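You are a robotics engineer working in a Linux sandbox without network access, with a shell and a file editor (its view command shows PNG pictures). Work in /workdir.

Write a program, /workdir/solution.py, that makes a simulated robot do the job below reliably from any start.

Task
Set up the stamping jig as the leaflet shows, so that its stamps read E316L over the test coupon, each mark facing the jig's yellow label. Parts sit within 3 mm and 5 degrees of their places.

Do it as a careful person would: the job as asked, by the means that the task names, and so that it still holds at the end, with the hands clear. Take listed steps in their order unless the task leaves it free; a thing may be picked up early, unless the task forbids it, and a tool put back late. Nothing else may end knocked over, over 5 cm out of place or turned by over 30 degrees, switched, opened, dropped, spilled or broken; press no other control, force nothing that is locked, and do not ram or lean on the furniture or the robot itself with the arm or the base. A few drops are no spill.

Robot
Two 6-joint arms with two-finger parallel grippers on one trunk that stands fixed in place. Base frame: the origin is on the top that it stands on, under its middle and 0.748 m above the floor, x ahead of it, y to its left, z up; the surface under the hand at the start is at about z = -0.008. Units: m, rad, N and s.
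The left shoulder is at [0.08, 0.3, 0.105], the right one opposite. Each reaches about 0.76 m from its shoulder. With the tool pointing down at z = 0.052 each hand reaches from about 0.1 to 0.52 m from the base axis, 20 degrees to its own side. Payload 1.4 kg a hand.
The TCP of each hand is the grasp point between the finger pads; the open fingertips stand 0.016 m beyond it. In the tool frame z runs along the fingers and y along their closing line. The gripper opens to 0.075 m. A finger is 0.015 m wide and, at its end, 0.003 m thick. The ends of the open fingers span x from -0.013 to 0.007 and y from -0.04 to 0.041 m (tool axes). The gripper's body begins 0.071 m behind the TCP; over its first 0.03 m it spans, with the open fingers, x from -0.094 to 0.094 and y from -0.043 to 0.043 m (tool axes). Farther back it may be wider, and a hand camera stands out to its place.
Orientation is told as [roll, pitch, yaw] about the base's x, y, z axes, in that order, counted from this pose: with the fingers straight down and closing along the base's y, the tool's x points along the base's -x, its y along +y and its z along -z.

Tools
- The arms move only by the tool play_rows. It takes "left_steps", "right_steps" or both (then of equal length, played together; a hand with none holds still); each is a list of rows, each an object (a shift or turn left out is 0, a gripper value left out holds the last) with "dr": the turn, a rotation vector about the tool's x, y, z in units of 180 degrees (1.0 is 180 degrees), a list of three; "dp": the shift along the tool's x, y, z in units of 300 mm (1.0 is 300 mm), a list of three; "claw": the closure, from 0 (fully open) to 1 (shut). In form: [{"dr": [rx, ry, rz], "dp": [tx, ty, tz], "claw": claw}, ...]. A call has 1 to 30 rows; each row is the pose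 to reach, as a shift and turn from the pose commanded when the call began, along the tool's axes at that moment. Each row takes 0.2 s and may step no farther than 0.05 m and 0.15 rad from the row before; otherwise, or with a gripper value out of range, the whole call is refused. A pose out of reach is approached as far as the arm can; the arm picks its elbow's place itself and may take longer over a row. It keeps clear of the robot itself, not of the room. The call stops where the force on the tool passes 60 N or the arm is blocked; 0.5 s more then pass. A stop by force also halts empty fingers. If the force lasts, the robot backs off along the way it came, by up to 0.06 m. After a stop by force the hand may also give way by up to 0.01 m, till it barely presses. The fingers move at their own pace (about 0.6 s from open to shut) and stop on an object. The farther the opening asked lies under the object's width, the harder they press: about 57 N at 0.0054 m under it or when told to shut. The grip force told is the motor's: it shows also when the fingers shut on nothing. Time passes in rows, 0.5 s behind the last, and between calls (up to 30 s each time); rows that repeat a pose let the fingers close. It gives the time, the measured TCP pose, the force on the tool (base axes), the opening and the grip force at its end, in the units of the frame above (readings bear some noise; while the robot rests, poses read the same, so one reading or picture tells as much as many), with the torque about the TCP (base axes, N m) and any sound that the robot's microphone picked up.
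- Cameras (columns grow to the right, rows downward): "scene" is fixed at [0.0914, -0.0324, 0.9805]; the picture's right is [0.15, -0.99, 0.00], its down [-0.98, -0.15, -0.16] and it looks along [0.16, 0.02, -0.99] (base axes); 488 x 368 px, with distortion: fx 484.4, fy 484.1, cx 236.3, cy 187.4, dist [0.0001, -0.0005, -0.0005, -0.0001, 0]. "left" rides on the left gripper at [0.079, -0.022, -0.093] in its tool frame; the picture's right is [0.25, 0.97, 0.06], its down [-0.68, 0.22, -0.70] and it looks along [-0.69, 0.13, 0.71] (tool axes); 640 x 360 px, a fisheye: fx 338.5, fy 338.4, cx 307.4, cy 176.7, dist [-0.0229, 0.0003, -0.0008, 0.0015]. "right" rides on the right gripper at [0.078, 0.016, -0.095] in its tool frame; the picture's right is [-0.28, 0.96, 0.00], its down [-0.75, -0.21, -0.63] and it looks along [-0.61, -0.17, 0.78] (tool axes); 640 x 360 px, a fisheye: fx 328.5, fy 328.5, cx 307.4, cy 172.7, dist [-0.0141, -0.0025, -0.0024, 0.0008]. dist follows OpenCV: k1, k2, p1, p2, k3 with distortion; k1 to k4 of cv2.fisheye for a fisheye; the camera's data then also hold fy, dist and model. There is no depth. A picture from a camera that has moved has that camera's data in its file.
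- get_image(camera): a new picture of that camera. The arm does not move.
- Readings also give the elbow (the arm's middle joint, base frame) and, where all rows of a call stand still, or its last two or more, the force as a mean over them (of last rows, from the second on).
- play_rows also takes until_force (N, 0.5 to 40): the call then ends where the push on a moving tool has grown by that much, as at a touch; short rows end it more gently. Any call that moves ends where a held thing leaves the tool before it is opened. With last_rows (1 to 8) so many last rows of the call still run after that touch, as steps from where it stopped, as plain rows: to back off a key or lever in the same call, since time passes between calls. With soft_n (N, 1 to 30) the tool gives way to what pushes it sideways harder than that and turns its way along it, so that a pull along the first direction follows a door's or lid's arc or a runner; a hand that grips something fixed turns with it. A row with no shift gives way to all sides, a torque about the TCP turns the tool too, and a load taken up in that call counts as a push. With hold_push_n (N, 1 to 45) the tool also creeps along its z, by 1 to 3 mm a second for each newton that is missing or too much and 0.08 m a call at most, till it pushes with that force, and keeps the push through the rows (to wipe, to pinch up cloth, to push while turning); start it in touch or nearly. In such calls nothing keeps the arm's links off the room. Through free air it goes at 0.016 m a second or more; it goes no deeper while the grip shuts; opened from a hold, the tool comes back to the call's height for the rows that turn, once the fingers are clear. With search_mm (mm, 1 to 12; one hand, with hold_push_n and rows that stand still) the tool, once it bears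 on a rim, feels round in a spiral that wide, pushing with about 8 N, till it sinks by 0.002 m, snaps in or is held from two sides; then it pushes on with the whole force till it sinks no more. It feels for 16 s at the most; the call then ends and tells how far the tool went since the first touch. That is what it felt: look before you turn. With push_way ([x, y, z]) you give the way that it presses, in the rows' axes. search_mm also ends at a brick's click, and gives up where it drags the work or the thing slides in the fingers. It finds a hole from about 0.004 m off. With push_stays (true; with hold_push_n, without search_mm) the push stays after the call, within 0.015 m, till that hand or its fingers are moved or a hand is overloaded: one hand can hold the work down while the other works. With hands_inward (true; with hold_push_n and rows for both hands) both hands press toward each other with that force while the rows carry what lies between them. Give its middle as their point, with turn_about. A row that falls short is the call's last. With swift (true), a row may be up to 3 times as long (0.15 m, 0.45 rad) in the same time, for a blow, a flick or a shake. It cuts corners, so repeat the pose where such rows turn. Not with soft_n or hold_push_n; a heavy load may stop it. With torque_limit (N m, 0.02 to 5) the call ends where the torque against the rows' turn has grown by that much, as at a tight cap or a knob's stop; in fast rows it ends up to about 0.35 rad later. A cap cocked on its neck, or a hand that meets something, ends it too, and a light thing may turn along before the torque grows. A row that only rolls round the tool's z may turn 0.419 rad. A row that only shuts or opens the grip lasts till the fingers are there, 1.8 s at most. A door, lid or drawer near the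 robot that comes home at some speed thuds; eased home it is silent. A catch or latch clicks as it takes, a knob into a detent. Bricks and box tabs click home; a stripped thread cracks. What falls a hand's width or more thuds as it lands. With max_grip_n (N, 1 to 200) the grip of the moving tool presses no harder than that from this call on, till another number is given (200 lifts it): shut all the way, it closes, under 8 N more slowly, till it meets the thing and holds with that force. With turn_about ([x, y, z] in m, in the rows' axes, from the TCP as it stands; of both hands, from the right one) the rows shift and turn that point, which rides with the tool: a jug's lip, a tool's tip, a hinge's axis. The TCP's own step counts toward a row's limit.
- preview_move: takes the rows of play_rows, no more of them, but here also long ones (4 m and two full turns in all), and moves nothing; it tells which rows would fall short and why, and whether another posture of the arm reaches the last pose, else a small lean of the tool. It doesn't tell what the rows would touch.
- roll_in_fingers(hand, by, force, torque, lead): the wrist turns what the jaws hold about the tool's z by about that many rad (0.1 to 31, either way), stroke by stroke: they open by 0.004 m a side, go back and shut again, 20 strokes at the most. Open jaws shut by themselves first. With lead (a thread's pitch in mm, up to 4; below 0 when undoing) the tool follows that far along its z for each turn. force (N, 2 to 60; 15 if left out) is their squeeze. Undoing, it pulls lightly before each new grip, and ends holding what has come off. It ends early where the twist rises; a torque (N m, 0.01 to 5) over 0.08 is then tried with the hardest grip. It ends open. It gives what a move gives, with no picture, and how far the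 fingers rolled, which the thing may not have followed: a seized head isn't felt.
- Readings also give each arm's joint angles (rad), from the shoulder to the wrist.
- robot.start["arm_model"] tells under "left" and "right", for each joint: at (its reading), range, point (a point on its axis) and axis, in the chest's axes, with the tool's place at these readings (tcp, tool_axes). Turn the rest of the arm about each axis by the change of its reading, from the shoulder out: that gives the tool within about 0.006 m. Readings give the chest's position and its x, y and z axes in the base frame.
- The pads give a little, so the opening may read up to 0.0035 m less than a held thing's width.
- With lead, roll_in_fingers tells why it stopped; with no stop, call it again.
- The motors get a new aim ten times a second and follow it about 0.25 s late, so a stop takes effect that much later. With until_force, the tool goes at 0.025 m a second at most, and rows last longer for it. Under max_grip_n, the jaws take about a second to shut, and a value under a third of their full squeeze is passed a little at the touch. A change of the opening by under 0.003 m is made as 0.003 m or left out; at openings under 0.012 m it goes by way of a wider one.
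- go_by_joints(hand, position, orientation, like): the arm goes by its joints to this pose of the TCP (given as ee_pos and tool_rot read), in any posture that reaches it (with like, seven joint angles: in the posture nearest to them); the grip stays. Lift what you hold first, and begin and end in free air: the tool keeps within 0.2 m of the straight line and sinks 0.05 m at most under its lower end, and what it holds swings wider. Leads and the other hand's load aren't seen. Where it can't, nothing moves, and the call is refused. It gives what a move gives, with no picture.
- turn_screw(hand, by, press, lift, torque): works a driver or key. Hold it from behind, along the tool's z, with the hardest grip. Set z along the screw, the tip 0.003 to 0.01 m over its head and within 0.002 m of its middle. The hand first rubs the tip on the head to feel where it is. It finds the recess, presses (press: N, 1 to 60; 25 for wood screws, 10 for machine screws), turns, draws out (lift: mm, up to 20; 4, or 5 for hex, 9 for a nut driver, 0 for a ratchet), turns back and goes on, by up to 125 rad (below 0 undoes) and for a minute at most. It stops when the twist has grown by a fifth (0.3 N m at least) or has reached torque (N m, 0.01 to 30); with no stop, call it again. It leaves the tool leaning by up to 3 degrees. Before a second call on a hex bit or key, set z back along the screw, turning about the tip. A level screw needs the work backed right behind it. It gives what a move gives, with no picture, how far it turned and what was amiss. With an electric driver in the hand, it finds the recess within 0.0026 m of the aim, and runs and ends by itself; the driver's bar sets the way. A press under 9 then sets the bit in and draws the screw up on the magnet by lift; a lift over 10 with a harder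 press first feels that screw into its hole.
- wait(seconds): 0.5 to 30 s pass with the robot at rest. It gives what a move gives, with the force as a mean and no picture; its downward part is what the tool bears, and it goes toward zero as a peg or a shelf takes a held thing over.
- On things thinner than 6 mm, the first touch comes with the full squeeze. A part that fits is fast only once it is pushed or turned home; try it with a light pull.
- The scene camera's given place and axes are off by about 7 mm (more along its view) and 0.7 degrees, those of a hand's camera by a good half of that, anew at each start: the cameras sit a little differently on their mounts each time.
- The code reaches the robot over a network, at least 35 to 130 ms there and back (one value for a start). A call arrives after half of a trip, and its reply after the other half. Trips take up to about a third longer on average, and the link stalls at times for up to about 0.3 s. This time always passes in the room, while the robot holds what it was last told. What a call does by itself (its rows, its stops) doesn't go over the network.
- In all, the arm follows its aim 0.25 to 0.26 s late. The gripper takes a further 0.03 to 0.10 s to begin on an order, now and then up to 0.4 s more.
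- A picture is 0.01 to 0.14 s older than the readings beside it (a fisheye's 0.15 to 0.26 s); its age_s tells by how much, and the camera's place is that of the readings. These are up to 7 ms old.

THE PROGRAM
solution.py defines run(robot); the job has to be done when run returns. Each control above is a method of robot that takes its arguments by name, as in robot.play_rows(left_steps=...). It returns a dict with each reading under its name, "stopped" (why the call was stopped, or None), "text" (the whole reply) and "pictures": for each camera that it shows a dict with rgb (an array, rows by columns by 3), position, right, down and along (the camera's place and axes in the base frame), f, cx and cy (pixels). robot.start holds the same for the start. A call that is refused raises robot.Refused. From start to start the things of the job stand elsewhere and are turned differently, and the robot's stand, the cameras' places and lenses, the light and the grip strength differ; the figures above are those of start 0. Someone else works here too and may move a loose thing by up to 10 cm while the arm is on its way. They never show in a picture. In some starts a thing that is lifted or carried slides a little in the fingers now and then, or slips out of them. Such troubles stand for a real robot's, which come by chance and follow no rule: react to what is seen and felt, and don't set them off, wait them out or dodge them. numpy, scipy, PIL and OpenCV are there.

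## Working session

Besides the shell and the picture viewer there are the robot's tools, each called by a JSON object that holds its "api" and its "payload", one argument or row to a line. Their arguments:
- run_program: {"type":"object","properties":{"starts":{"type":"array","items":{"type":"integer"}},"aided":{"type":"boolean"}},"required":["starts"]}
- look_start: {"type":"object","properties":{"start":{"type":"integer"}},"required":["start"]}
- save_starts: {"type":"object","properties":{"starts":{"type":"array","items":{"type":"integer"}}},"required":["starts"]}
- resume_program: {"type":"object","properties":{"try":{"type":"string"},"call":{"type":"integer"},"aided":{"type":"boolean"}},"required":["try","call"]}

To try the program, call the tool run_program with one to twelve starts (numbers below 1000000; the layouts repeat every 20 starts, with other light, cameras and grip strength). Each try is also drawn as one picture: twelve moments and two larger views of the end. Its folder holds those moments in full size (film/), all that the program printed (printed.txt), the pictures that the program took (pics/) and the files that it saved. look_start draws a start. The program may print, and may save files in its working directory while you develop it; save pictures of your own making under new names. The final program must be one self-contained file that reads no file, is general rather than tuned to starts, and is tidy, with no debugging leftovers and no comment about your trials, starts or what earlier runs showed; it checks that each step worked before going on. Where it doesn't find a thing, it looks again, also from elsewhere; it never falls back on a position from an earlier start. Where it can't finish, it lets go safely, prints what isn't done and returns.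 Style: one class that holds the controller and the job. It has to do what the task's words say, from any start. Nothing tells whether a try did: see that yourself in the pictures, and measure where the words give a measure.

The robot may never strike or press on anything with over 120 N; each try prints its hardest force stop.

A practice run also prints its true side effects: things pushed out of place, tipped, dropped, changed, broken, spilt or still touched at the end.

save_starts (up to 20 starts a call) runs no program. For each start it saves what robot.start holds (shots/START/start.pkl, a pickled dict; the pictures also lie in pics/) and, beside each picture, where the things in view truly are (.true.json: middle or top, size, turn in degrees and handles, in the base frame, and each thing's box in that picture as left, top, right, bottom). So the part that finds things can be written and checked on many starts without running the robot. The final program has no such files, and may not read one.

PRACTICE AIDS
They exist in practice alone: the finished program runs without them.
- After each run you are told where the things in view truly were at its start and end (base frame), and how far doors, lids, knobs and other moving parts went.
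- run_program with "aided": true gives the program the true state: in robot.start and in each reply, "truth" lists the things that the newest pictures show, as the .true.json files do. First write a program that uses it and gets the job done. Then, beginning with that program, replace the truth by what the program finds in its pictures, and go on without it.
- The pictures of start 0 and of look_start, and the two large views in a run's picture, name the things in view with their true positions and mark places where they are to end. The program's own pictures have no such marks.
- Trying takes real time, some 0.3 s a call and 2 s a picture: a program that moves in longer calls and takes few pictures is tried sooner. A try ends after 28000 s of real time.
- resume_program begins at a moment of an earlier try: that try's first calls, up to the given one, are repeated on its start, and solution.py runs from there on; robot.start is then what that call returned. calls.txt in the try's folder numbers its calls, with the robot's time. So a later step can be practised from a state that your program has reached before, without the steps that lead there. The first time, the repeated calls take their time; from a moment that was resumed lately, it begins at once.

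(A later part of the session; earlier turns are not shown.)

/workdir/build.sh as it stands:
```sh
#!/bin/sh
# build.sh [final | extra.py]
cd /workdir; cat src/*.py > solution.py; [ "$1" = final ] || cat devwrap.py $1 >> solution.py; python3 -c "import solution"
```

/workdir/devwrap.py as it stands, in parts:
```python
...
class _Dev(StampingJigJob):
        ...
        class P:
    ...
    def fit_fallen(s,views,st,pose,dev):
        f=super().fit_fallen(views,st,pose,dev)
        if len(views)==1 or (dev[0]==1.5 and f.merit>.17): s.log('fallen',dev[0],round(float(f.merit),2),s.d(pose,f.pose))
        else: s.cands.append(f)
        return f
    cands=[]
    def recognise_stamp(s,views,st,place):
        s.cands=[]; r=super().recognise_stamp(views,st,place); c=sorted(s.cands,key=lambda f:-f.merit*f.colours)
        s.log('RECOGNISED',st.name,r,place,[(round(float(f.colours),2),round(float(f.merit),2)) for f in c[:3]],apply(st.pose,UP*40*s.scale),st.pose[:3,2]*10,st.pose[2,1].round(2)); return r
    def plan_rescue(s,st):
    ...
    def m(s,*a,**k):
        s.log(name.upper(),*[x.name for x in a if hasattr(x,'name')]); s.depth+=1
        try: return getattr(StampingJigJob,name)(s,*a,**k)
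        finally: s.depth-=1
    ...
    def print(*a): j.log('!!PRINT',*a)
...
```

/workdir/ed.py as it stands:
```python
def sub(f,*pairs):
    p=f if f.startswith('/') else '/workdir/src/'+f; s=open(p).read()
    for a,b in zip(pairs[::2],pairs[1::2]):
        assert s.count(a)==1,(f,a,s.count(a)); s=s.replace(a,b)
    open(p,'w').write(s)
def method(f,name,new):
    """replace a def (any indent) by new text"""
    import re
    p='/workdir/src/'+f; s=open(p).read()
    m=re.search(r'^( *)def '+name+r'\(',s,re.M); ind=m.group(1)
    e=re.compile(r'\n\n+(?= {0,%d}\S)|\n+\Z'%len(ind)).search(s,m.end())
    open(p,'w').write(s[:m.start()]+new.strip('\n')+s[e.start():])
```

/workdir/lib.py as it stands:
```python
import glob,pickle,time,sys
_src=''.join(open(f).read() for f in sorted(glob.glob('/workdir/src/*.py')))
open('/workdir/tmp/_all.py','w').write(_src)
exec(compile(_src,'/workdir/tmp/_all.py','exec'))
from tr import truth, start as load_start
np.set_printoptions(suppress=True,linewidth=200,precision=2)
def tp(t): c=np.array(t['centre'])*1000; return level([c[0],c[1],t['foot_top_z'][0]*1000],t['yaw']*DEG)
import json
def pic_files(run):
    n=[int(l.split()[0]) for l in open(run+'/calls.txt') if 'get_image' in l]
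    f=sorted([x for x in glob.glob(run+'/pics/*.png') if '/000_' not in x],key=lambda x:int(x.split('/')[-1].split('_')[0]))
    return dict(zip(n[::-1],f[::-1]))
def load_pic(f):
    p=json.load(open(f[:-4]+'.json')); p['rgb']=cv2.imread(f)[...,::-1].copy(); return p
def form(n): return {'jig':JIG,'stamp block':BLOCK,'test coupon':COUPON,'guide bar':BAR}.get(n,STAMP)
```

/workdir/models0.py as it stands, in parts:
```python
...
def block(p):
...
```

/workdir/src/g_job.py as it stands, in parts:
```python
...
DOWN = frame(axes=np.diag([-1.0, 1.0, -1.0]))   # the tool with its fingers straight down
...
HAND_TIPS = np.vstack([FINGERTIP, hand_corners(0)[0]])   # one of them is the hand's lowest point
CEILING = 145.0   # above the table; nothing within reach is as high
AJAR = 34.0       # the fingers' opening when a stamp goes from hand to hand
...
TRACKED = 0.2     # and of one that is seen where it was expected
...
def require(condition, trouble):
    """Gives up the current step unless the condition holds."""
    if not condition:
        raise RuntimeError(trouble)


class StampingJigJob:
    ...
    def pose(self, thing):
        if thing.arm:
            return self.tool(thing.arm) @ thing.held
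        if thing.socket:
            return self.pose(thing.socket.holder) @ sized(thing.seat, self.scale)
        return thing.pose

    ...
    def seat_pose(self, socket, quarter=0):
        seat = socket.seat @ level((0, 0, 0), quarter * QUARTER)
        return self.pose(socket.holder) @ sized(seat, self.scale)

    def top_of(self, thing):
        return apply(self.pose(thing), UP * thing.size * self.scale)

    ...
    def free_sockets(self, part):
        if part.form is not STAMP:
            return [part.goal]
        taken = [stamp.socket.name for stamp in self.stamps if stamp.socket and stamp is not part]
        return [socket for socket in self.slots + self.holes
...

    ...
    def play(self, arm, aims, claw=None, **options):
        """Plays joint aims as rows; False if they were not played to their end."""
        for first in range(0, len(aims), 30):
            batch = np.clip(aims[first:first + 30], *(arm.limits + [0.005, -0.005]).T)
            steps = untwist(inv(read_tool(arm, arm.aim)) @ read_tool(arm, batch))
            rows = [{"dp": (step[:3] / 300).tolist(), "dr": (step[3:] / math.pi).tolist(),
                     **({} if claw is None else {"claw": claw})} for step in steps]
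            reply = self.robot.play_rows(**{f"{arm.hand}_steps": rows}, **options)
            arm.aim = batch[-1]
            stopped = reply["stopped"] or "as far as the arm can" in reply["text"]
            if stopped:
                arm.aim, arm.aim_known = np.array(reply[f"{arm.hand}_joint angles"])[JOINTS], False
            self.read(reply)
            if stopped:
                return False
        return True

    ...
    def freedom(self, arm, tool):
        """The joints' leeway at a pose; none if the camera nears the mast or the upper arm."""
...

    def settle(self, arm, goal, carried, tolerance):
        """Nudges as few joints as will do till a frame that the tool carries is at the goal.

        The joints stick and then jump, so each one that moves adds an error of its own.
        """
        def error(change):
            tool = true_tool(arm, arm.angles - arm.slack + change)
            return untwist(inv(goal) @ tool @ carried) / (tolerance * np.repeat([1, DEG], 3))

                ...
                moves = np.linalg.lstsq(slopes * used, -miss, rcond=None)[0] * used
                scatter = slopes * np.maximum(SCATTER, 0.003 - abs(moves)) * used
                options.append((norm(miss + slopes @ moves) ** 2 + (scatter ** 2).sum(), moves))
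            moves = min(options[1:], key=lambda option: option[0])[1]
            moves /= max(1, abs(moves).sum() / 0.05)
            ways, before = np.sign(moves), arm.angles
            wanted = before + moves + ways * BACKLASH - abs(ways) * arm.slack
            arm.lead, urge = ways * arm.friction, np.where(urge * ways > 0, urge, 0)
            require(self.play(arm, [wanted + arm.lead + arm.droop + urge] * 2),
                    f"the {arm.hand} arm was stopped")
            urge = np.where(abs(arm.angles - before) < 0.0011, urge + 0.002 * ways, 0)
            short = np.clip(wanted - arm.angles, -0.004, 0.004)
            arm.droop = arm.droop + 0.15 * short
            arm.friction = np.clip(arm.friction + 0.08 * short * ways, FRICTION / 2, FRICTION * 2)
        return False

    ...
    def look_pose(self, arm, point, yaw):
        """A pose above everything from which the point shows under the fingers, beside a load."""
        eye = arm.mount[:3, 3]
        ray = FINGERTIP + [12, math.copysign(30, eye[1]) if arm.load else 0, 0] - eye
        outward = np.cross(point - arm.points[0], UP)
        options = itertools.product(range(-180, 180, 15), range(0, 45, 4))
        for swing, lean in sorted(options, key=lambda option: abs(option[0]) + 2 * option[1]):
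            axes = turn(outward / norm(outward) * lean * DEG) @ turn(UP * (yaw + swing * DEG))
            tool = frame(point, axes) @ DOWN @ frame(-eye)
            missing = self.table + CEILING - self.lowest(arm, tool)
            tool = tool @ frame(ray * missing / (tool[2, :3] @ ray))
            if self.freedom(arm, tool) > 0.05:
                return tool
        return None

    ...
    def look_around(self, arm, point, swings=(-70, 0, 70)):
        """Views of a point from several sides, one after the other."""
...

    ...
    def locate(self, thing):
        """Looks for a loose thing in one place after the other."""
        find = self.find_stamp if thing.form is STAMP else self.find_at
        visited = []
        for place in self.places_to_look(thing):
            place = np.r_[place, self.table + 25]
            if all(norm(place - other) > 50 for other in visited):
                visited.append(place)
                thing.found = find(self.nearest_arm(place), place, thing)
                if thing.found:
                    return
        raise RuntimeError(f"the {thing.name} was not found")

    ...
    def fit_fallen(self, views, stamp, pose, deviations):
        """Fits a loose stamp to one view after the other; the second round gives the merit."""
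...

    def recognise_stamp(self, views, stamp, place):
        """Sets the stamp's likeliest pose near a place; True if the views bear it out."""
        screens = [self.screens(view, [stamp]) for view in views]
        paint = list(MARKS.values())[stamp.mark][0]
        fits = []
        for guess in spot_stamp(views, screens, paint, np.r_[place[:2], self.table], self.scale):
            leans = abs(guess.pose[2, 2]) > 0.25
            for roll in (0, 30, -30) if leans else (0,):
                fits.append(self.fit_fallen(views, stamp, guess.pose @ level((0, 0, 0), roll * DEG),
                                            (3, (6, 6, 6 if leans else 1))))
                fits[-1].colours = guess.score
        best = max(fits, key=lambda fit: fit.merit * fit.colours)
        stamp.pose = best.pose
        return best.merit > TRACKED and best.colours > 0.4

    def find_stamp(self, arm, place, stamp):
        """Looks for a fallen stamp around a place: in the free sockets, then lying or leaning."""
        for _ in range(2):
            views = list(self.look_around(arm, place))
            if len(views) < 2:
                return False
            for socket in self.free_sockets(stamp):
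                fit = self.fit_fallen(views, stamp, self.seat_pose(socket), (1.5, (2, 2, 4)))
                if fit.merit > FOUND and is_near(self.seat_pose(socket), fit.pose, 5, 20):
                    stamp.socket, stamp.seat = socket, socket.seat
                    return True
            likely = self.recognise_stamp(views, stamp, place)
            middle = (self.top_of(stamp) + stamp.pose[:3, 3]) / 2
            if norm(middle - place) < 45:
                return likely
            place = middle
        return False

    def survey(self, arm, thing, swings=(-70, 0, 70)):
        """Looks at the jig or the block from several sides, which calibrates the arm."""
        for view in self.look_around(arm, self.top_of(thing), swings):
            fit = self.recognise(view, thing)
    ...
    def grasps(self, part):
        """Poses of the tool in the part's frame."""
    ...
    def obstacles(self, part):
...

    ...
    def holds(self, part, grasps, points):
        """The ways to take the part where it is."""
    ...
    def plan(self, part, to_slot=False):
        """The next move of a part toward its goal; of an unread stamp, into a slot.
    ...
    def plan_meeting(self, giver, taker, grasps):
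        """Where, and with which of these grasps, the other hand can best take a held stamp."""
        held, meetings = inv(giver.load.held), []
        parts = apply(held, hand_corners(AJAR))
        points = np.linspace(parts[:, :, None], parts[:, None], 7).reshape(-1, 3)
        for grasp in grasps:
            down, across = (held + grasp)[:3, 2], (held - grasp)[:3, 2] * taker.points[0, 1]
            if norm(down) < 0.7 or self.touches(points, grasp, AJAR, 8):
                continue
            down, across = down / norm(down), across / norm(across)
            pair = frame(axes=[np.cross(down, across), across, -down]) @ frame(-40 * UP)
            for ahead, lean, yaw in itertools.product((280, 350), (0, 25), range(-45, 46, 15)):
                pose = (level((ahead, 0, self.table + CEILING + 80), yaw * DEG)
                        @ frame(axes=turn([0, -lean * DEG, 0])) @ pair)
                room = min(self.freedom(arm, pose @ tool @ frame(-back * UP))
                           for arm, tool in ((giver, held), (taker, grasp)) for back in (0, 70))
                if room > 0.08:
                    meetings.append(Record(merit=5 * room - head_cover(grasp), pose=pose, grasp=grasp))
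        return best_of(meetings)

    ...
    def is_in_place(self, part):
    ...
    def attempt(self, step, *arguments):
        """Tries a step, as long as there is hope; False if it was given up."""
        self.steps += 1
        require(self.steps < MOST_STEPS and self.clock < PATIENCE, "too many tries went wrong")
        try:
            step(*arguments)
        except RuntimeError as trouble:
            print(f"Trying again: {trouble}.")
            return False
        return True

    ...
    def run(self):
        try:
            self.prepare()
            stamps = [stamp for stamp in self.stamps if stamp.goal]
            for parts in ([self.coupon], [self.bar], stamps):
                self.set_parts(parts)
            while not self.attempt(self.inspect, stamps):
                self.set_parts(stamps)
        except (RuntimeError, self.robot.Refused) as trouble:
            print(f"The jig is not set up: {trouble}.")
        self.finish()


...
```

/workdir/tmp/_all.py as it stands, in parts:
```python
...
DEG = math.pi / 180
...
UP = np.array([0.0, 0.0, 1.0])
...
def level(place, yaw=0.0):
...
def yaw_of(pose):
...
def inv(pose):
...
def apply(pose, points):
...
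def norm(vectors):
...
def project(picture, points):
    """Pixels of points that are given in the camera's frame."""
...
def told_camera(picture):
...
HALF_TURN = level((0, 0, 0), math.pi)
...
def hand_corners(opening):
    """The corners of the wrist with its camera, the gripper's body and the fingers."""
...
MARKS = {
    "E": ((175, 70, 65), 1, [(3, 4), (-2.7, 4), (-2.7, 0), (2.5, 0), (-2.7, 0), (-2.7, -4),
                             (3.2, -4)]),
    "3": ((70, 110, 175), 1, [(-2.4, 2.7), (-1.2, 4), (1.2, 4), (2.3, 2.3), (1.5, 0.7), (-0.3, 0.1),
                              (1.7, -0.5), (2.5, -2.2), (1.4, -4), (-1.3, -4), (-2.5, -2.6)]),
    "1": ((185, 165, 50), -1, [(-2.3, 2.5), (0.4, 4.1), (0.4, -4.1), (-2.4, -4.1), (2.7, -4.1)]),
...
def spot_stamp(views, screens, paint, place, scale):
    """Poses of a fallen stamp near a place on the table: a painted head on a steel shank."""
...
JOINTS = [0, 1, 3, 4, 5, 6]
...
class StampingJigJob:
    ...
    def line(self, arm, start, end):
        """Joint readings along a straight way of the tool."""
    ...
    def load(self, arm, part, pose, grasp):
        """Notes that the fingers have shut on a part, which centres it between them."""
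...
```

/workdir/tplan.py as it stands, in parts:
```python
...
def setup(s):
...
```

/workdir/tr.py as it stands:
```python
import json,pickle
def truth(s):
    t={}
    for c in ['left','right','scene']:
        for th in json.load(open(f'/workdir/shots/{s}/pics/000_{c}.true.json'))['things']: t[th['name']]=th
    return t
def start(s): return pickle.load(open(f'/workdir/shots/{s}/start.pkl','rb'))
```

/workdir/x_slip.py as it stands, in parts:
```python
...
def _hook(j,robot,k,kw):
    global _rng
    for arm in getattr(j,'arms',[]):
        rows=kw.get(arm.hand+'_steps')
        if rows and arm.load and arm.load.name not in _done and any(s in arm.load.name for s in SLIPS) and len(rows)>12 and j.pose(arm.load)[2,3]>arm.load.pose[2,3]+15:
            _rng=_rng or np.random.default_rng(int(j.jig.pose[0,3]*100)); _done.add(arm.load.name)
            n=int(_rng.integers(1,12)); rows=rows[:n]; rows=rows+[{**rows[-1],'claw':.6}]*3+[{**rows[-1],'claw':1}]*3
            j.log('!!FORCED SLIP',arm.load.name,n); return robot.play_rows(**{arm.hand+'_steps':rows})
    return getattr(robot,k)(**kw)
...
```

```bash
cd /workdir && cat lg.sh; for s in 2 5; do echo == $s; grep -E "!!|RESULT|RECOGN|fallen|rescue|meeting|other hand|File|Refused" runs/014_start$s/log.txt | cut -c1-200 | head -48; done
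```

```text
#!/bin/sh
# lg.sh run from to [pattern]
awk -v a=$2 -v b=$3 '$1>=a && $1<=b' /workdir/runs/$1/log.txt | grep "${4:-.}" | sed 's/  */ /g; s/\[ /[/g; s/ \]/]/g; s/-0\. /0 /g; s/0\. /0 /g; s/test //; s/guide //; s/stamp //' | cut -c1-150
== 2
  64  !!FORCED SLIP stamp L 11
  65  !!PRINT Trying again: the stamp L has slipped out of the fingers.
  75    fallen 1.5 0.36 [-0.4 -0.5 -2.4 -0.1  0.7 -0.1]
  76   !!STOP play_rows 0]]
  83  RESULT stamp L slot 7
  96   !!STOP play_rows stopped in row 7 (right hand): the held thing left the tool; the commanded pose is now the measured one
  96  !!PRINT Trying again: the stamp 1 has slipped out of the fingers.
 109    fallen 1.5 0.42 [-0.3 -1.2  0.2  0.2 -0.1 -0.8]
 116  RESULT stamp 1 slot 5
 130  !!FORCED SLIP stamp E 5
 131  !!PRINT Trying again: the stamp E has slipped out of the fingers.
 141    fallen 1.5 0.28 [-1.7  0.3 -1.4  0.1 -0.3 -1.1]
 144   !!see stamp block None  [ 0.   0.   0.   0.3 -0.2 -0. ]
 144  !!PRINT Trying again: the stamp block is not where it was.
 153   !!see stamp block None  [ 0.   0.   0.   0.1 -1.2 -0. ]
 153  !!PRINT Trying again: the stamp block is not where it was.
 162   !!see stamp block None  [ 0.  -0.   0.   0.2 -1.1 -0. ]
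 162  !!PRINT Trying again: the stamp block is not where it was.
 171   !!see stamp block None  [ 0.   0.   0.   0.1 -1.  -0. ]
 171  !!PRINT Trying again: the stamp block is not where it was.
 177  RESULT stamp E slot 4
 184   !!REFUSED play_rows row 1 steps farther than a row can; nothing moved
  File "solution.py", line 1899, in run
  File "solution.py", line 1916, in _main
  File "solution.py", line 1764, in attempt
  File "solution.py", line 1889, in m
  File "solution.py", line 1544, in pick
  File "solution.py", line 1854, in settle
  File "solution.py", line 1069, in settle
  File "solution.py", line 945, in play
  File "solution.py", line 1815, in call
  File "solution.py", line 1912, in _hook
Refused: row 1 steps farther than a row can; nothing moved
== 5
  64  !!FORCED SLIP stamp L 8
  65  !!PRINT Trying again: the stamp L has slipped out of the fingers.
  66    !!STOP play_rows 0]]
  73    fallen 1.5 0.37 [-2.3 -0.7  0.8  0.1  0.7  0.8]
  79  RESULT stamp L slot 0
  91  !!FORCED SLIP stamp 1 8
  92  !!PRINT Trying again: the stamp 1 has slipped out of the fingers.
  97    !!STOP play_rows 01, 0.0001, 1.0]]
 102    RECOGNISED stamp 1 False [ 287.5 -187.9   24.3] [(0.34, 0.2), (0.34, 0.18), (0.34, 0.18)] [199.  -81.   89.7] [-1.1  6.5 -7.6] 0.03
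 109    RECOGNISED stamp 1 True [199.  -81.   89.7] [(0.62, 0.22), (0.48, 0.15), (0.27, 0.2)] [255.   40.4  29.9] [-9.9 -0.9 -0.6] 0.0
 116    RECOGNISED stamp 1 False [ 330.  -150.    24.3] [(0.41, 0.1), (0.41, 0.1), (0.41, 0.1)] [466.6 -62.4  70.5] [-0.3  6.4  7.7] 0.0
 123    RECOGNISED stamp 1 False [466.6 -62.4  70.5] [(0.34, 0.18), (0.38, 0.15), (0.34, 0.15)] [482.2  61.4  64.7] [ 5.7  3.8 -7.3] 0.37
 131    RECOGNISED stamp 1 False [ 190.  -150.    24.3] [(0.23, 0.17), (0.2, 0.2), (0.2, 0.19)] [187.4 -69.7  79.8] [ 5.3  3.3 -7.8] 0.22
 138    RECOGNISED stamp 1 False [187.4 -69.7  79.8] [(0.66, 0.19), (0.46, 0.15), (0.26, 0.21)] [254.6  40.8  32.7] [-9.9 -1.4 -0.4] -0.0
 145    RECOGNISED stamp 1 False [ 330.  -300.    24.3] [(0.2, 0.18), (0.2, 0.17), (0.23, 0.1)] [ 317.7 -159.2   45. ] [-2.9 -1.7  9.4] -0.08
 152    RECOGNISED stamp 1 False [ 317.7 -159.2   45. ] [(0.32, 0.14), (0.32, 0.13), (0.41, 0.1)] [213.1 -22.7  78.3] [-9.3  0.5 -3.5] 0.44
 161    RECOGNISED stamp 1 False [330.    0.   24.3] [(0.23, 0.16), (0.23, 0.15), (0.26, 0.1)] [264.5  67.5  25.6] [-9.1 -1.3 -4. ] -0.4
 168    RECOGNISED stamp 1 False [264.5  67.5  25.6] [(0.25, 0.2), (0.27, 0.15), (0.27, 0.14)] [258.   96.2  22.3] [-8.  -3.  -5.2] 0.12
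 174    RECOGNISED stamp 1 True [190.    0.   24.3] [(0.45, 0.21), (0.32, 0.27), (0.26, 0.14)] [257.5  43.4  33.7] [-9.9 -1.6 -0.1] -0.0
 181    RECOGNISED stamp 1 False [257.5  43.4  33.7] [(0.26, 0.22), (0.27, 0.18), (0.26, 0.18)] [259.1  97.8  24.3] [-7.9 -2.5 -5.6] 0.09
 188    RECOGNISED stamp 1 False [330.  150.   24.3] [(0.41, 0.17), (0.29, 0.19), (0.29, 0.16)] [450.   93.3  59.5] [-6.   4.5  6.6] -0.44
 195    RECOGNISED stamp 1 False [450.   93.3  59.5] [(0.37, 0.2), (0.42, 0.16), (0.41, 0.15)] [478.6  90.9  22.1] [ 4.1 -6.6 -6.2] -0.44
 202    RECOGNISED stamp 1 False [190.  150.   24.3] [(0.3, 0.21), (0.28, 0.19), (0.28, 0.16)] [238.5 103.6  22.7] [-6.6 -5.2 -5.4] -0.46
 209    RECOGNISED stamp 1 False [238.5 103.6  22.7] [(0.28, 0.22), (0.28, 0.21), (0.28, 0.2)] [256.9  92.4  21.3] [-8.7 -3.3 -3.7] 0.06
 216    RECOGNISED stamp 1 False [330.  300.   24.3] [(0.26, 0.16), (0.22, 0.16), (0.22, 0.15)] [384.4 162.4  97.3] [-7.6  0.6  6.5] -0.08
 223    RECOGNISED stamp 1 False [384.4 162.4  97.3] [(0.38, 0.26), (0.38, 0.18), (0.36, 0.14)] [474.7  72.3  34.7] [-1.5  9.   4.2] -0.57
 223  !!PRINT Trying again: the stamp 1 was not found.
 230    RECOGNISED stamp 1 False [481.2  33.8  24.3] [(0.4, 0.18), (0.53, 0.1), (0.53, 0.1)] [506.9 -57.9  27.4] [-1.   9.8  2. ] -0.06
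 237    RECOGNISED stamp 1 False [506.9 -57.9  27.4] [(0.44, 0.19), (0.39, 0.1), (0.39, 0.1)] [512.5 -64.   36. ] [-1.   9.7  2.3] -0.04
 244    RECOGNISED stamp 1 False [330.    0.   24.3] [(0.22, 0.14), (0.26, 0.1), (0.26, 0.1)] [247.1  53.9  21.4] [-8.5  1.  -5.2] -0.42
 251    RECOGNISED stamp 1 False [247.1  53.9  21.4] [(0.28, 0.24), (0.28, 0.21), (0.26, 0.19)] [251.1  48.9  35.4] [-8.5 -3.4 -4. ] 0.51
 258    RECOGNISED stamp 1 True [330.  150.   24.3] [(0.41, 0.23), (0.41, 0.2), (0.41, 0.17)] [451.   92.4  64.4] [-6.   4.4  6.7] 0.22
 265    RECOGNISED stamp 1 False [451.   92.4  64.4] [(0.35, 0.2), (0.4, 0.17), (0.49, 0.1)] [475.2  89.3  26.3] [ 3.9 -6.9 -6.1] -0.46
 274    RECOGNISED stamp 1 False [ 330.  -150.    24.3] [(0.41, 0.1), (0.41, 0.1), (0.41, 0.1)] [466.6 -62.4  70.5] [-0.3  6.4  7.7] 0.0
 281    RECOGNISED stamp 1 False [466.6 -62.4  70.5] [(0.38, 0.17), (0.41, 0.15), (0.41, 0.14)] [537.7   8.8  49.2] [ 3.4 -8.5 -4. ] 0.57
 290    RECOGNISED stamp 1 True [190.    0.   24.3] [(0.44, 0.23), (0.3, 0.14), (0.3, 0.1)] [252.2  40.1  31.5] [-9.9 -1.5  0.2] -0.01
 297    RECOGNISED stamp 1 False [252.2  40.1  31.5] [(0.27, 0.22), (0.27, 0.21), (0.27, 0.14)] [264.9  98.6  22.3] [-8.3 -2.4 -5. ] 0.08
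 304    RECOGNISED stamp 1 False [330.  300.   24.3] [(0.26, 0.18), (0.26, 0.15), (0.27, 0.1)] [388.8 162.5 100.7] [-8.1  1.   5.8] -0.37
 311    RECOGNISED stamp 1 True [388.8 162.5 100.7] [(0.44, 0.24), (0.36, 0.29), (0.4, 0.25)] [474.6  89.7  37.9] [-2.3  8.2  5.3] -0.56
 318    RECOGNISED stamp 1 False [190.  150.   24.3] [(0.3, 0.19), (0.27, 0.2), (0.3, 0.15)] [245.7 102.7  21.4] [-6.4 -5.4 -5.5] -0.44
 325    RECOGNISED stamp 1 False [245.7 102.7  21.4] [(0.28, 0.2), (0.28, 0.18), (0.28, 0.18)] [257.5  92.8  20.8] [-8.7 -3.2 -3.8] 0.08
 335    RECOGNISED stamp 1 False [ 190.  -150.    24.3] [(0.22, 0.24), (0.2, 0.2), (0.28, 0.14)] [190.5 -71.7  77.7] [ 5.2  3.7 -7.7] 0.26
 342    RECOGNISED stamp 1 False [190.5 -71.7  77.7] [(0.65, 0.15), (0.42, 0.19), (0.27, 0.24)] [250.1  41.9  32.6] [-10.   -0.9   0. ] -0.0
 349    RECOGNISED stamp 1 False [ 330.  -300.    24.3] [(0.21, 0.28), (0.21, 0.25), (0.21, 0.18)] [ 302.3 -169.    51.2] [-0.1 -0.1 10. ] 0.01
 356    RECOGNISED stamp 1 False [ 302.3 -169.    51.2] [(0.31, 0.15), (0.31, 0.14), (0.31, 0.14)] [203.1 -36.7  90. ] [-9.4 -0.  -3.4] 0.51
 358  !!PRINT Trying again: the stamp 1 was not found.
 365    RECOGNISED stamp 1 False [243.5 -36.6  24.3] [(0.54, 0.16), (0.54, 0.14), (0.27, 0.19)] [189.8  33.3  31. ] [ 9.9  1.1 -0.5] 0.0
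 372    RECOGNISED stamp 1 False [189.8  33.3  31. ] [(0.63, 0.19), (0.47, 0.15), (0.26, 0.21)] [253.4  43.8  31.8] [-9.9 -1.4  0.4] -0.0
```

```bash
cd /workdir && python3 - <<'EOF'
from lib import *
names={}
for s in range(20):
    T=truth(s); t=T.get('leaflet')
    for n,x in T.items():
        if x['foot_top_z'][1]>.09 and n!='leaflet': names.setdefault(n,[]).append((s,x['centre'][:2],x['foot_top_z'][1]))
    if t:
        c=np.array(t['centre'])*1000; y=t['yaw']*DEG; h=t['size'][0]*500
        e=[c[:2]+k*h*np.array([math.cos(y),math.sin(y)]) for k in(-1,1)]
        print(s,t['size'],t['tilt'],t['foot_top_z'],*[x.round() for x in e])
for n,v in names.items(): print(n,len(v),v[:4])
for r in ('011_start6','011_start3','010_start1','012_start12','014_start5'):
  try:
    S=pickle.load(open(f'runs/{r}/states.pkl','rb')); print(r,'camera max x',max(s['camera'][0,3] for s in S.values()).round())
  except Exception as e: print(r,e)
EOF
```

```text
Traceback (most recent call last):
  File "<stdin>", line 6, in <module>
KeyError: 'foot_top_z'
```

View /workdir/runs/014_start5/film.png

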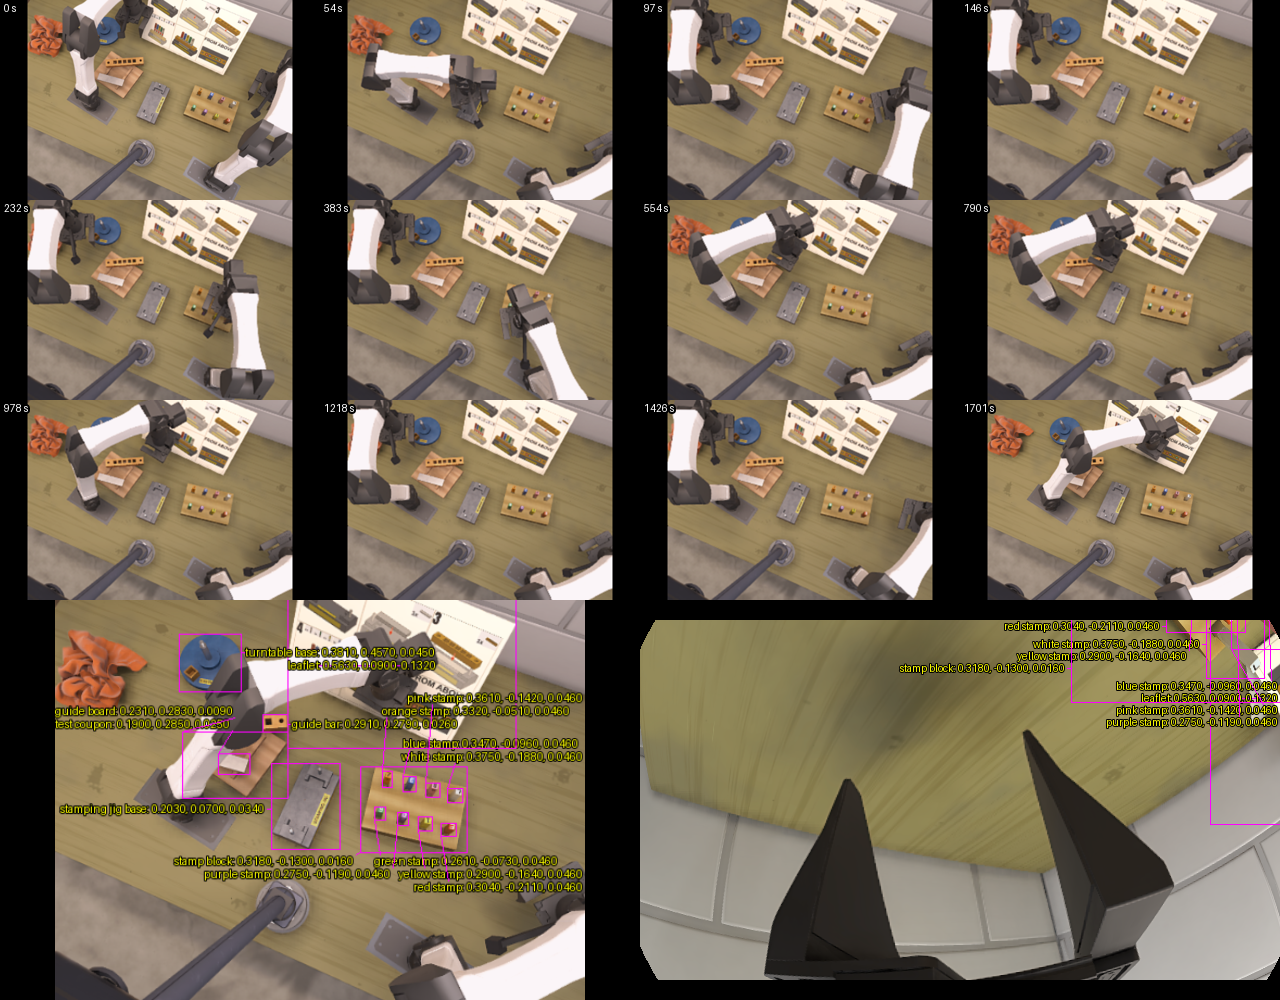

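```bash
cd /workdir && python3 - <<'EOF'
from lib import *
names={}
for s in range(20):
    T=truth(s); t=T.get('leaflet')
    for n,x in T.items():
        if x.get('foot_top_z',[0,0])[1]>.09 and n!='leaflet': names.setdefault(n,[]).append((s,x['centre'][:2],x['foot_top_z'][1]))
    if t:
        c=np.array(t['centre'])*1000; y=t['yaw']*DEG; h=t['size'][0]*500
        e=[c[:2]+k*h*np.array([math.cos(y),math.sin(y)]) for k in(-1,1)]
        print(s,t['size'],t.get('tilt'),t['foot_top_z'],*[x.round() for x in e])
for n,v in names.items(): print(n,len(v),v[:4])
for r in ('011_start6','011_start3','012_start12','014_start5'):
  try:
    S=pickle.load(open(f'runs/{r}/states.pkl','rb')); print(r,'camera max x',max(s['camera'][0,3] for s in S.values()).round())
  except Exception as e: print(r,e)
EOF
./lg.sh 014_start5 64 102 | grep -v settle | head -40; sed -n 66p runs/014_start5/calls.txt | cut -c1-200
```

```text
0 [0.42, 0.193, 0.265] 0 [-0.008, 0.257] [528. 316.] [ 586. -100.]
1 [0.42, 0.193, 0.265] 0 [0.0, 0.265] [474.  69.] [ 532. -347.]
2 [0.42, 0.193, 0.265] 0 [-0.005, 0.26] [603. 217.] [ 509. -193.]
3 [0.42, 0.193, 0.265] 0 [-0.003, 0.262] [584. 301.] [ 570. -119.]
4 [0.42, 0.193, 0.265] 0 [-0.007, 0.259] [581. 175.] [ 639. -241.]
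5 [0.42, 0.193, 0.265] 0 [0.0, 0.265] [539. 298.] [ 575. -120.]
6 [0.42, 0.193, 0.265] 0 [-0.002, 0.263] [681. 167.] [ 435. -173.]
7 [0.42, 0.193, 0.265] 0 [-0.003, 0.262] [541. 145.] [ 469. -269.]
8 [0.42, 0.193, 0.265] 0 [-0.009, 0.256] [621.  53.] [ 513. -353.]
9 [0.42, 0.193, 0.265] 0 [-0.006, 0.26] [544. 257.] [ 588. -161.]
10 [0.42, 0.193, 0.265] 0 [0.0, 0.265] [549. 148.] [ 571. -272.]
11 [0.42, 0.193, 0.265] 0 [-0.009, 0.257] [512. 178.] [ 628. -226.]
12 [0.42, 0.193, 0.265] 0 [-0.007, 0.258] [528. 353.] [630. -55.]
13 [0.42, 0.193, 0.265] 0 [0.0, 0.265] [590. 321.] [590. -99.]
14 [0.42, 0.193, 0.265] 0 [-0.001, 0.265] [582. 225.] [ 640. -191.]
15 [0.42, 0.193, 0.265] 0 [-0.006, 0.26] [498. 413.] [592.   3.]
16 [0.42, 0.193, 0.265] 0 [-0.002, 0.263] [479. 368.] [629. -24.]
17 [0.42, 0.193, 0.265] 0 [-0.006, 0.26] [615. 207.] [ 535. -205.]
18 [0.42, 0.193, 0.265] 0 [-0.002, 0.263] [604. 206.] [ 496. -200.]
19 [0.42, 0.193, 0.265] 0 [-0.002, 0.263] [474.  91.] [ 474. -329.]
turntable base 7 [(1, [0.482, 0.388], 0.095), (3, [0.507, 0.461], 0.092), (5, [0.381, 0.457], 0.091), (10, [0.487, 0.4], 0.099)]
011_start6 camera max x 401.0
011_start3 [Errno 2] No such file or directory: 'runs/011_start3/states.pkl'
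012_start12 camera max x 357.0
014_start5 camera max x 477.0
 64 load [0.31, 0.36] [0.1 0 -0.8 0.3 0.7 0.] foot [1.1 -0.5 -0.8] open 12.4
 64 !!FORCED SLIP L 8
 65 !!PRINT Trying again: the L has slipped out of the fingers.
 65 LOCATE L
 65 FIND_STAMP L
 66 !!STOP play_rows 0]]
 73 fallen 1.5 0.37 [-2.3 -0.7 0.8 0.1 0.7 0.8]
 73 INSPECT
 75 see block 0.45 [-1.2 -1.4 -0.5 -0.4 0.3 -0.2]
 75 seat L 0.32 [0.1 0.3 0.2 0.4 -0.1 0.6] 
 77 see block 0.45 [0.5 0.4 1.1 0.1 -0.1 -0.2]
 77 seat L 0.35 [0 0.1 0.1 0.1 0 1.3] 
 79 see block 0.5 [-0.1 0 -0.2 0.5 0.2 0.1]
 79 seat L 0.28 [-0.5 0.2 0.1 0 0 -0.3] 
 79 RESULT L slot 0
 79 plan 1 ('right', 1.7, 'slot 5', 0, 'tilt', -5, 'k', -1) 0.1
 79 PICK 1
 81 see block 0.49 0.49 [1.2 -0.5 1.1 -0.2 -0.3 0.2]
 81 seat 1 0.41 [0.1 0 0 0.3 -0.1 -0.1] 
 84 see block 0.44 0.44 [0.6 0 1.1 -0.2 0.1 -0.1]
 84 seat 1 0.38 [0.1 0.3 0.2 0.4 -0.1 0.1] 
 87 see block 0.44 [-0.5 0.4 -0.3 0.1 0 0.2]
 87 seat 1 0.35 [0 -0.1 0.3 -0.4 0.1 0.2] 
 91 load [0.4, 0.41] [-0.3 0 -0.4 0.2 -0.2 -0.] foot [-0.7 -0.3 -0.3] open 12.4
 91 !!FORCED SLIP 1 8
 92 !!PRINT Trying again: the 1 has slipped out of the fingers.
 92 LOCATE 1
 92 FIND_STAMP 1
 97 !!STOP play_rows 01, 0.0001, 1.0]]
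 102 RECOGNISED 1 False [287.5 -187.9 24.3] [(0.34, 0.2), (0.34, 0.18), (0.34, 0.18)] [199. -81. 89.7] [-1.1 6.5 -7.6] 0.03
66 195.1 s play_rows
```

```bash
cd /workdir && python3 - <<'EOF'
from lib import *
ims=[]
for s in (5,6,19):
    st=load_start(s); T=truth(s); p=st['pictures']['scene']; P=tp(T['leaflet']); im=p['rgb'][...,::-1].copy()
    if P[0,1]<0: P=P@HALF_TURN
    for d,h,c in((-96,0,(0,0,255)),(0,265,(255,0,0)),(48,265,(0,255,0)),(96,265,(255,0,255))):
        px=project(p,apply(inv(told_camera(p))@P,[(-210,d,h),(210,d,h)])).round().astype(int); cv2.line(im,tuple(map(int,px[0])),tuple(map(int,px[1])),c,1)
    ims.append(im)
cv2.imwrite('tmp/a.png',np.hstack(ims))
EOF
```

```text
(no output)
```

View /workdir/tmp/a.png

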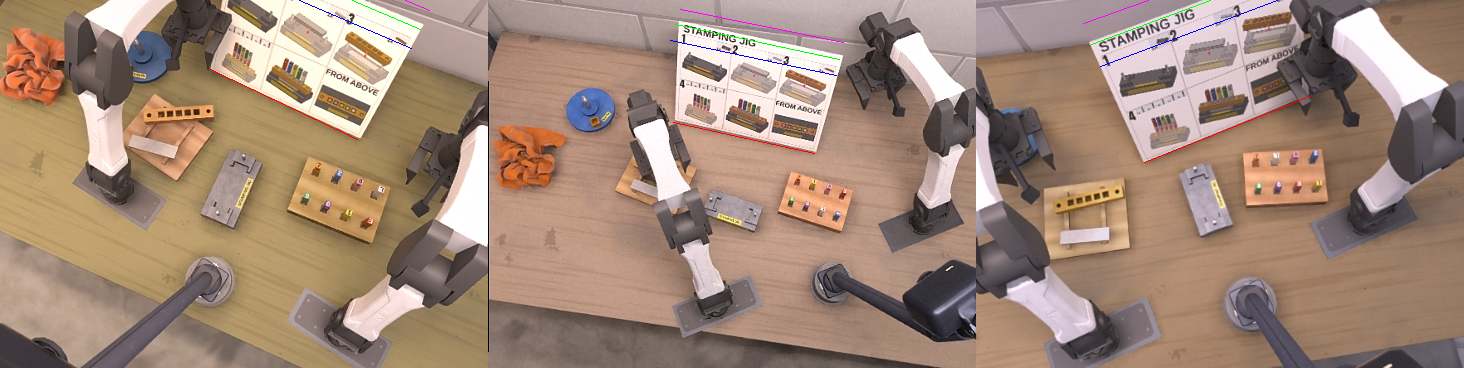

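```bash
cd /workdir && python3 - <<'EOF'
from ed import *
sub('g_job.py','''            if self.freedom(arm, tool) > 0.05:
                return tool''','''            if self.keeps_back(tool) and self.freedom(arm, tool) > 0.05:
                return tool''',
'''                if room > 0.08:
''','''                if room > 0.08 and self.keeps_back(pose @ held) and self.keeps_back(pose @ grasp):
''',
'''    def settle(self, arm''','''    def keeps_back(self, tool):
        """Whether the hand stays out of the space behind the work, where the leaflet leans."""
        ahead, _, height = apply(tool, HAND_TIPS).T
        return (ahead < 370 + 0.5 * (height - self.table)).all()

    def settle(self, arm''','# above the table; nothing within reach is as high','# above the table; nothing in front of the leaflet is as high')
EOF
cat > t15.py <<'EOF'
from tplan import *
for s in range(20):
    j=setup(s); P=tp(truth(s)['leaflet'])
    if P[0,1]<0: P=P@HALF_TURN
    hc=hand_corners(38); pts=np.linspace(hc[:,:,None],hc[:,None],4).reshape(-1,3)
    def gap(T):
        if T is None: return -999
        q=apply(inv(P)@T,pts); return int(np.max([(-96+.51*q[:,2]-q[:,1])*.89,abs(q[:,0])-210,q[:,2]-265],0).min())
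    def around(arm,p,sw):
        b=math.atan2(p[1]-arm.points[0,1],p[0]-arm.points[0,0]); return [gap(j.look_pose(arm,p,b+x*DEG)) for x in sw]
    L,R=j.arms; look=around(L,j.top_of(j.jig),(-70,-20,30,80))+around(R,j.top_of(j.jig),(-70,0,70))+around(R,j.top_of(j.block),(-70,0,70))+around(L,j.top_of(j.bar),(-40,0,40)); gr=[]
    for parts in ([j.coupon],[j.bar],[x for x in j.stamps if x.goal]):
        for _ in range(14):
            w=[p for p in parts if not j.is_in_place(p)]
            if not w: break
            p=min(w,key=j.turn_in_row); m=j.plan(p); T=j.pose(p)@m.grasp
            gr+=[gap(T),gap(j.seat_pose(m.socket,m.quarter)@m.grasp)]; look.append(gap(j.look_pose(m.arm,j.top_of(p),yaw_of(T@DOWN))))
            p.socket,p.seat=m.socket,m.socket.seat; p.evidence=np.roll(p.evidence,m.quarter,1)
    j=setup(s); worst=min(gap(j.pose(st)@h.grasp) for st in j.stamps for h in j.holds(st,j.grasps(st),j.obstacles(st)) if h.cost<3)
    print(s,'look',min(look),'grasp',min(gr),'any',worst,end=' | ')
EOF
python3 t15.py
```

```text
0 look 148 grasp 95 any 72 | 1 look 121 grasp 55 any 47 | 2 look 87 grasp 46 any 25 | 3 look 146 grasp 108 any 118 | 4 look 163 grasp 108 any 120 | 5 look -999 grasp 79 any 89 | 6 look 90 grasp 86 any 39 | 7 look 94 grasp 66 any 37 | 8 look 138 grasp 100 any 71 | 9 look 156 grasp 119 any 88 | 10 look 152 grasp 84 any 95 | 11 look 119 grasp 67 any 96 | 12 look 132 grasp 71 any 112 | 13 look 156 grasp 126 any 99 | 14 look 188 grasp 143 any 113 | 15 look 115 grasp 65 any 102 | 16 look 129 grasp 85 any 103 | 17 look 130 grasp 98 any 59 | 18 look 83 grasp 57 any 29 | 19 look 74 grasp 60 any 39 | 
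```

```bash
cd /workdir && sed -i 's/for s in range(20):/for s in map(int,sys.argv[1:]):/; s/min(look),/look,/' t15.py && python3 t15.py 5; python3 - <<'EOF'
from tplan import *
j=setup(5); print()
for arm in j.arms:
  print(arm.hand)
  for x in range(480,79,-40):
    print(x,''.join('.' if j.look_pose(arm,np.array([x,y,j.table+25]),0) is not None else 'X' for y in range(400,-401,-40)),' ',''.join('.' if j.look_pose(arm,np.array([x,y,j.table+85]),0) is not None else 'X' for y in range(400,-401,-40)))
EOF
```

```text
5 look [214, 274, 271, 275, 303, 285, 222, 176, 206, 204, 177, 196, 175, -999, 177, 222, 161, 227, 246, 216] grasp 79 any 89 | 
left
480 .....................   .....................
440 .....................   .....................
400 .....................   .....................
360 .....................   .....................
320 .....................   .....................
280 .....................   .....................
240 .....................   .....................
200 ..XX.................   .....................
160 XXXXXX...............   .XXXX................
120 XXXXXX...............   XXXXXX...............
80 XXXXXXX..............   XXXXXX...............
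right
480 .....................   .....................
440 .....................   .....................
400 .....................   .....................
360 .....................   .....................
320 .....................   .....................
280 .....................   .....................
240 .....................   .....................
200 .....................   .....................
160 ................XXXX.   ................XXXX.
120 ...............XXXXXX   ...............XXXXXX
80 ...............XXXXXX   ...............XXXXXX
```

```bash
cd /workdir && python3 - <<'EOF'
from ed import *
sub('g_job.py','range(0, 45, 4))','range(-28, 45, 4))','''        for swing, lean in sorted(options, key=lambda option: abs(option[0]) + 2 * option[1]):''',
'''        for swing, lean in sorted(options, key=lambda o: abs(o[0]) + max(2 * o[1], -4 * o[1])):''',
'''            reply = self.robot.play_rows(**{f"{arm.hand}_steps": rows}, **options)
            arm.aim = batch[-1]
            stopped = reply["stopped"] or "as far as the arm can" in reply["text"]
            if stopped:
                arm.aim, arm.aim_known = np.array(reply[f"{arm.hand}_joint angles"])[JOINTS], False
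''','''            reply = self.robot.play_rows(**{f"{arm.hand}_steps": rows}, **options)
            arm.aim, angles = batch[-1], np.array(reply[f"{arm.hand}_joint angles"])[JOINTS]
            stopped = (reply["stopped"] or "as far as the arm can" in reply["text"]
                       or abs(angles - arm.aim).max() > 0.25)
            if stopped:
                arm.aim, arm.aim_known = angles, False
''',
'''            require(self.play(arm, [wanted + arm.lead + arm.droop + urge] * 2),
                    f"the {arm.hand} arm was stopped")
''','''            aim = wanted + arm.lead + arm.droop + urge
            rows = np.linspace(arm.aim, aim, 2 + int(abs(aim - arm.aim).sum() / 0.12))[1:]
            require(self.play(arm, [*rows, aim]), f"the {arm.hand} arm was stopped")
''',
'''        except RuntimeError as trouble:
            print(f"Trying again''','''        except (RuntimeError, self.robot.Refused) as trouble:
            print(f"Trying again''',
'''        raise RuntimeError(f"the {thing.name} was not found")''','''        self.jig.found = self.block.found = False   # it may have gone along with one of them
        raise RuntimeError(f"the {thing.name} was not found")''')
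method('g_job.py','recognise_stamp','''
    def recognise_stamp(self, views, stamp, place):
        """The stamp's likeliest pose near a place: in a free socket, lying or leaning."""
        screens = [self.screens(view, [stamp]) for view in views]
        paint = list(MARKS.values())[stamp.mark][0]
        starts = [(0.6, self.seat_pose(socket), (1.5, (2, 2, 4)))
                  for socket in self.free_sockets(stamp)]
        for guess in spot_stamp(views, screens, paint, np.r_[place[:2], self.table], self.scale):
            rolls, play = ((0, 30, -30), 6) if abs(guess.pose[2, 2]) > 0.25 else ((0,), 1)
            starts += [(guess.score, guess.pose @ level((0, 0, 0), roll * DEG), (3, (6, 6, play)))
                       for roll in rolls]
        fits = [Record(colours=colours, **vars(self.fit_fallen(views, stamp, pose, deviations)))
                for colours, pose, deviations in starts]
        return max(fits, key=lambda fit: (fit.merit - 0.1) * fit.colours)
''')
method('g_job.py','find_stamp','''
    def find_stamp(self, arm, place, stamp):
        """Looks for a fallen stamp around a place, and believes it when seen from close by."""
        for _ in range(3):
            views = list(self.look_around(arm, place))
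            fit = len(views) > 1 and self.recognise_stamp(views, stamp, place)
            if not fit or fit.merit * fit.colours < 0.07:
                break
            middle = apply(fit.pose, UP * stamp.size * self.scale / 2)
            if norm((middle - place)[:2]) < 45:
                if fit.merit < TRACKED or fit.colours < 0.4:
                    break
                stamp.pose = fit.pose
                for socket in self.free_sockets(stamp):
                    offset = inv(self.seat_pose(socket)) @ fit.pose
                    if norm(offset[:3, 3]) < 7 and offset[2, 2] > 0.98:
                        stamp.socket, stamp.seat = socket, socket.seat
                return True
            place = middle
        return False
''')
sub('/workdir/devwrap.py',"s.cands=[]; r=super().recognise_stamp(views,st,place); c=sorted(s.cands,key=lambda f:-f.merit*f.colours)","f=super().recognise_stamp(views,st,place)",
"r,place,[(round(float(f.colours),2),round(float(f.merit),2)) for f in c[:3]],apply(st.pose,UP*40*s.scale),st.pose[:3,2]*10,st.pose[2,1].round(2)); return r","place,round(float(f.colours),2),round(float(f.merit),2),apply(f.pose,UP*40*s.scale),f.pose[:3,2]*10,f.pose[2,1].round(2)); return f",
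"        else: s.cands.append(f)\n","")
sub('/workdir/x_slip.py',"return robot.play_rows(**{arm.hand+'_steps':rows})","return {**robot.play_rows(**{arm.hand+'_steps':rows}),'stopped':'left the tool'}","_rng.integers(1,12)","_rng.integers(7,len(rows))")
EOF
python3 t15.py 5; ./build.sh x_slip.py
```

```text
5 look [214, 274, 271, 275, 303, 285, 222, 176, 206, 204, 177, 196, 175, -999, 177, 222, 161, 227, 246, 216] grasp 79 any 89 | 
```

{"api": "run_program", "payload": {
  "starts": [2,5],
  "aided": true
}}

```text
start 2: the program ran to its end; ended at 1368 s after 432 calls; force stops 0; side effects: st yellow was dropped, not set down; picture: runs/015_start2/film.png
truly, at the start (base frame, m): stamping jig base middle [0.258, 0.056, 0.026], turned 97.0 degrees; test coupon middle [0.28, 0.265, 0.019], turned 90.0 degrees; guide bar middle [0.358, 0.247, 0.024], turned 94.0 degrees; green stamp middle [0.35, -0.128, 0.038], turned 84.0 degrees; white stamp middle [0.286, -0.078, 0.038], turned 84.0 degrees; blue stamp middle [0.342, -0.216, 0.038], turned 84.0 degrees; yellow stamp middle [0.278, -0.165, 0.038], turned 81.0 degrees; red stamp middle [0.273, -0.209, 0.038], turned 178.0 degrees; guide board middle [0.306, 0.264, 0.004], turned -96.0 degrees; pink stamp middle [0.346, -0.172, 0.038], turned -96.0 degrees; stamp block middle [0.314, -0.147, 0.009], turned -96.0 degrees; turntable base middle [0.502, 0.444, 0.038], turned -132.0 degrees; purple stamp middle [0.282, -0.121, 0.038], turned -96.0 degrees; orange stamp middle [0.354, -0.084, 0.038], turned -96.0 degrees; leaflet middle [0.556, 0.012, 0.127], turned -103.0 degrees; blanket middle [0.328, 0.668, 0.016], its own corners [[0.246, 0.664, -0.002], [0.351, 0.603, -0.005], [0.416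, 0.576, -0.005], [0.381, 0.758, -0.005]], 18% lying open
truly, at the end (base frame, m): stamping jig base middle [0.258, 0.056, 0.026], turned 97.0 degrees; test coupon middle [0.28, 0.265, 0.019], turned 90.0 degrees; guide bar middle [0.358, 0.247, 0.024], turned 94.0 degrees; green stamp middle [0.35, -0.128, 0.038], turned 84.0 degrees; white stamp middle [0.286, -0.078, 0.038], turned -5.0 degrees; blue stamp middle [0.342, -0.216, 0.038], turned 84.0 degrees; yellow stamp middle [0.27, -0.172, 0.053], turned 86.0 degrees; red stamp middle [0.273, -0.209, 0.038], turned 178.0 degrees; guide board middle [0.306, 0.264, 0.004], turned -96.0 degrees; pink stamp middle [0.346, -0.172, 0.038], turned -96.0 degrees; stamp block middle [0.314, -0.147, 0.009], turned -96.0 degrees; purple stamp middle [0.282, -0.121, 0.038], turned -96.0 degrees; turntable base middle [0.502, 0.444, 0.038], turned -132.0 degrees; leaflet middle [0.556, 0.012, 0.127], turned -103.0 degrees; orange stamp middle [0.354, -0.084, 0.038], turned -96.0 degrees
CRASH AttributeError("'NoneType' object has no attribute 'arm'")

start 5: the program ran to its end; ended at 541 s after 194 calls; force stops 0; side effects: st white is still touched; st purple is still touched; picture: runs/015_start5/film.png
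truly, at the start (base frame, m): stamping jig base middle [0.203, 0.07, 0.034], turned 9.0 degrees; test coupon middle [0.19, 0.285, 0.025], turned 106.0 degrees; guide bar middle [0.291, 0.279, 0.026], turned -52.0 degrees; green stamp middle [0.263, -0.09, 0.046], turned 99.0 degrees; white stamp middle [0.36, -0.22, 0.046], turned 99.0 degrees; blue stamp middle [0.344, -0.125, 0.046], turned 99.0 degrees; yellow stamp middle [0.278, -0.185, 0.046], turned 99.0 degrees; red stamp middle [0.286, -0.232, 0.046], turned 99.0 degrees; pink stamp middle [0.352, -0.173, 0.046], turned -81.0 degrees; stamp block middle [0.311, -0.155, 0.016], turned -81.0 degrees; turntable base middle [0.381, 0.457, 0.045], turned -100.0 degrees; guide board middle [0.231, 0.283, 0.009], turned -92.0 degrees; purple stamp middle [0.271, -0.138, 0.046], turned -81.0 degrees; orange stamp middle [0.336, -0.078, 0.046], turned -81.0 degrees; leaflet middle [0.557, 0.089, 0.132], turned -85.0 degrees; blanket middle [0.2, 0.663, 0.021], its own corners [[0.119, 0.646, 0.003], [0.233, 0.602, 0.0], [0.301, 0.587, 0.001], [0.238, 0.76, 0.0]], 18% lying open
truly, at the end (base frame, m): stamping jig base middle [0.203, 0.07, 0.034], turned 9.0 degrees; test coupon middle [0.19, 0.285, 0.025], turned 106.0 degrees; guide bar middle [0.291, 0.279, 0.026], turned -52.0 degrees; green stamp middle [0.262, -0.09, 0.046], turned 99.0 degrees; white stamp middle [0.295, -0.226, 0.144], turned -82.0 degrees; blue stamp middle [0.344, -0.126, 0.046], turned 99.0 degrees; yellow stamp middle [0.278, -0.185, 0.046], turned 99.0 degrees; red stamp middle [0.287, -0.232, 0.046], turned 99.0 degrees; purple stamp middle [0.271, -0.139, 0.047], turned -81.0 degrees; pink stamp middle [0.352, -0.173, 0.046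], turned -81.0 degrees; stamp block middle [0.311, -0.155, 0.016], turned -81.0 degrees; orange stamp middle [0.336, -0.078, 0.046], turned -81.0 degrees; leaflet middle [0.557, 0.089, 0.132], turned -85.0 degrees
CRASH AttributeError("'_Dev' object has no attribute 'sock'")
```

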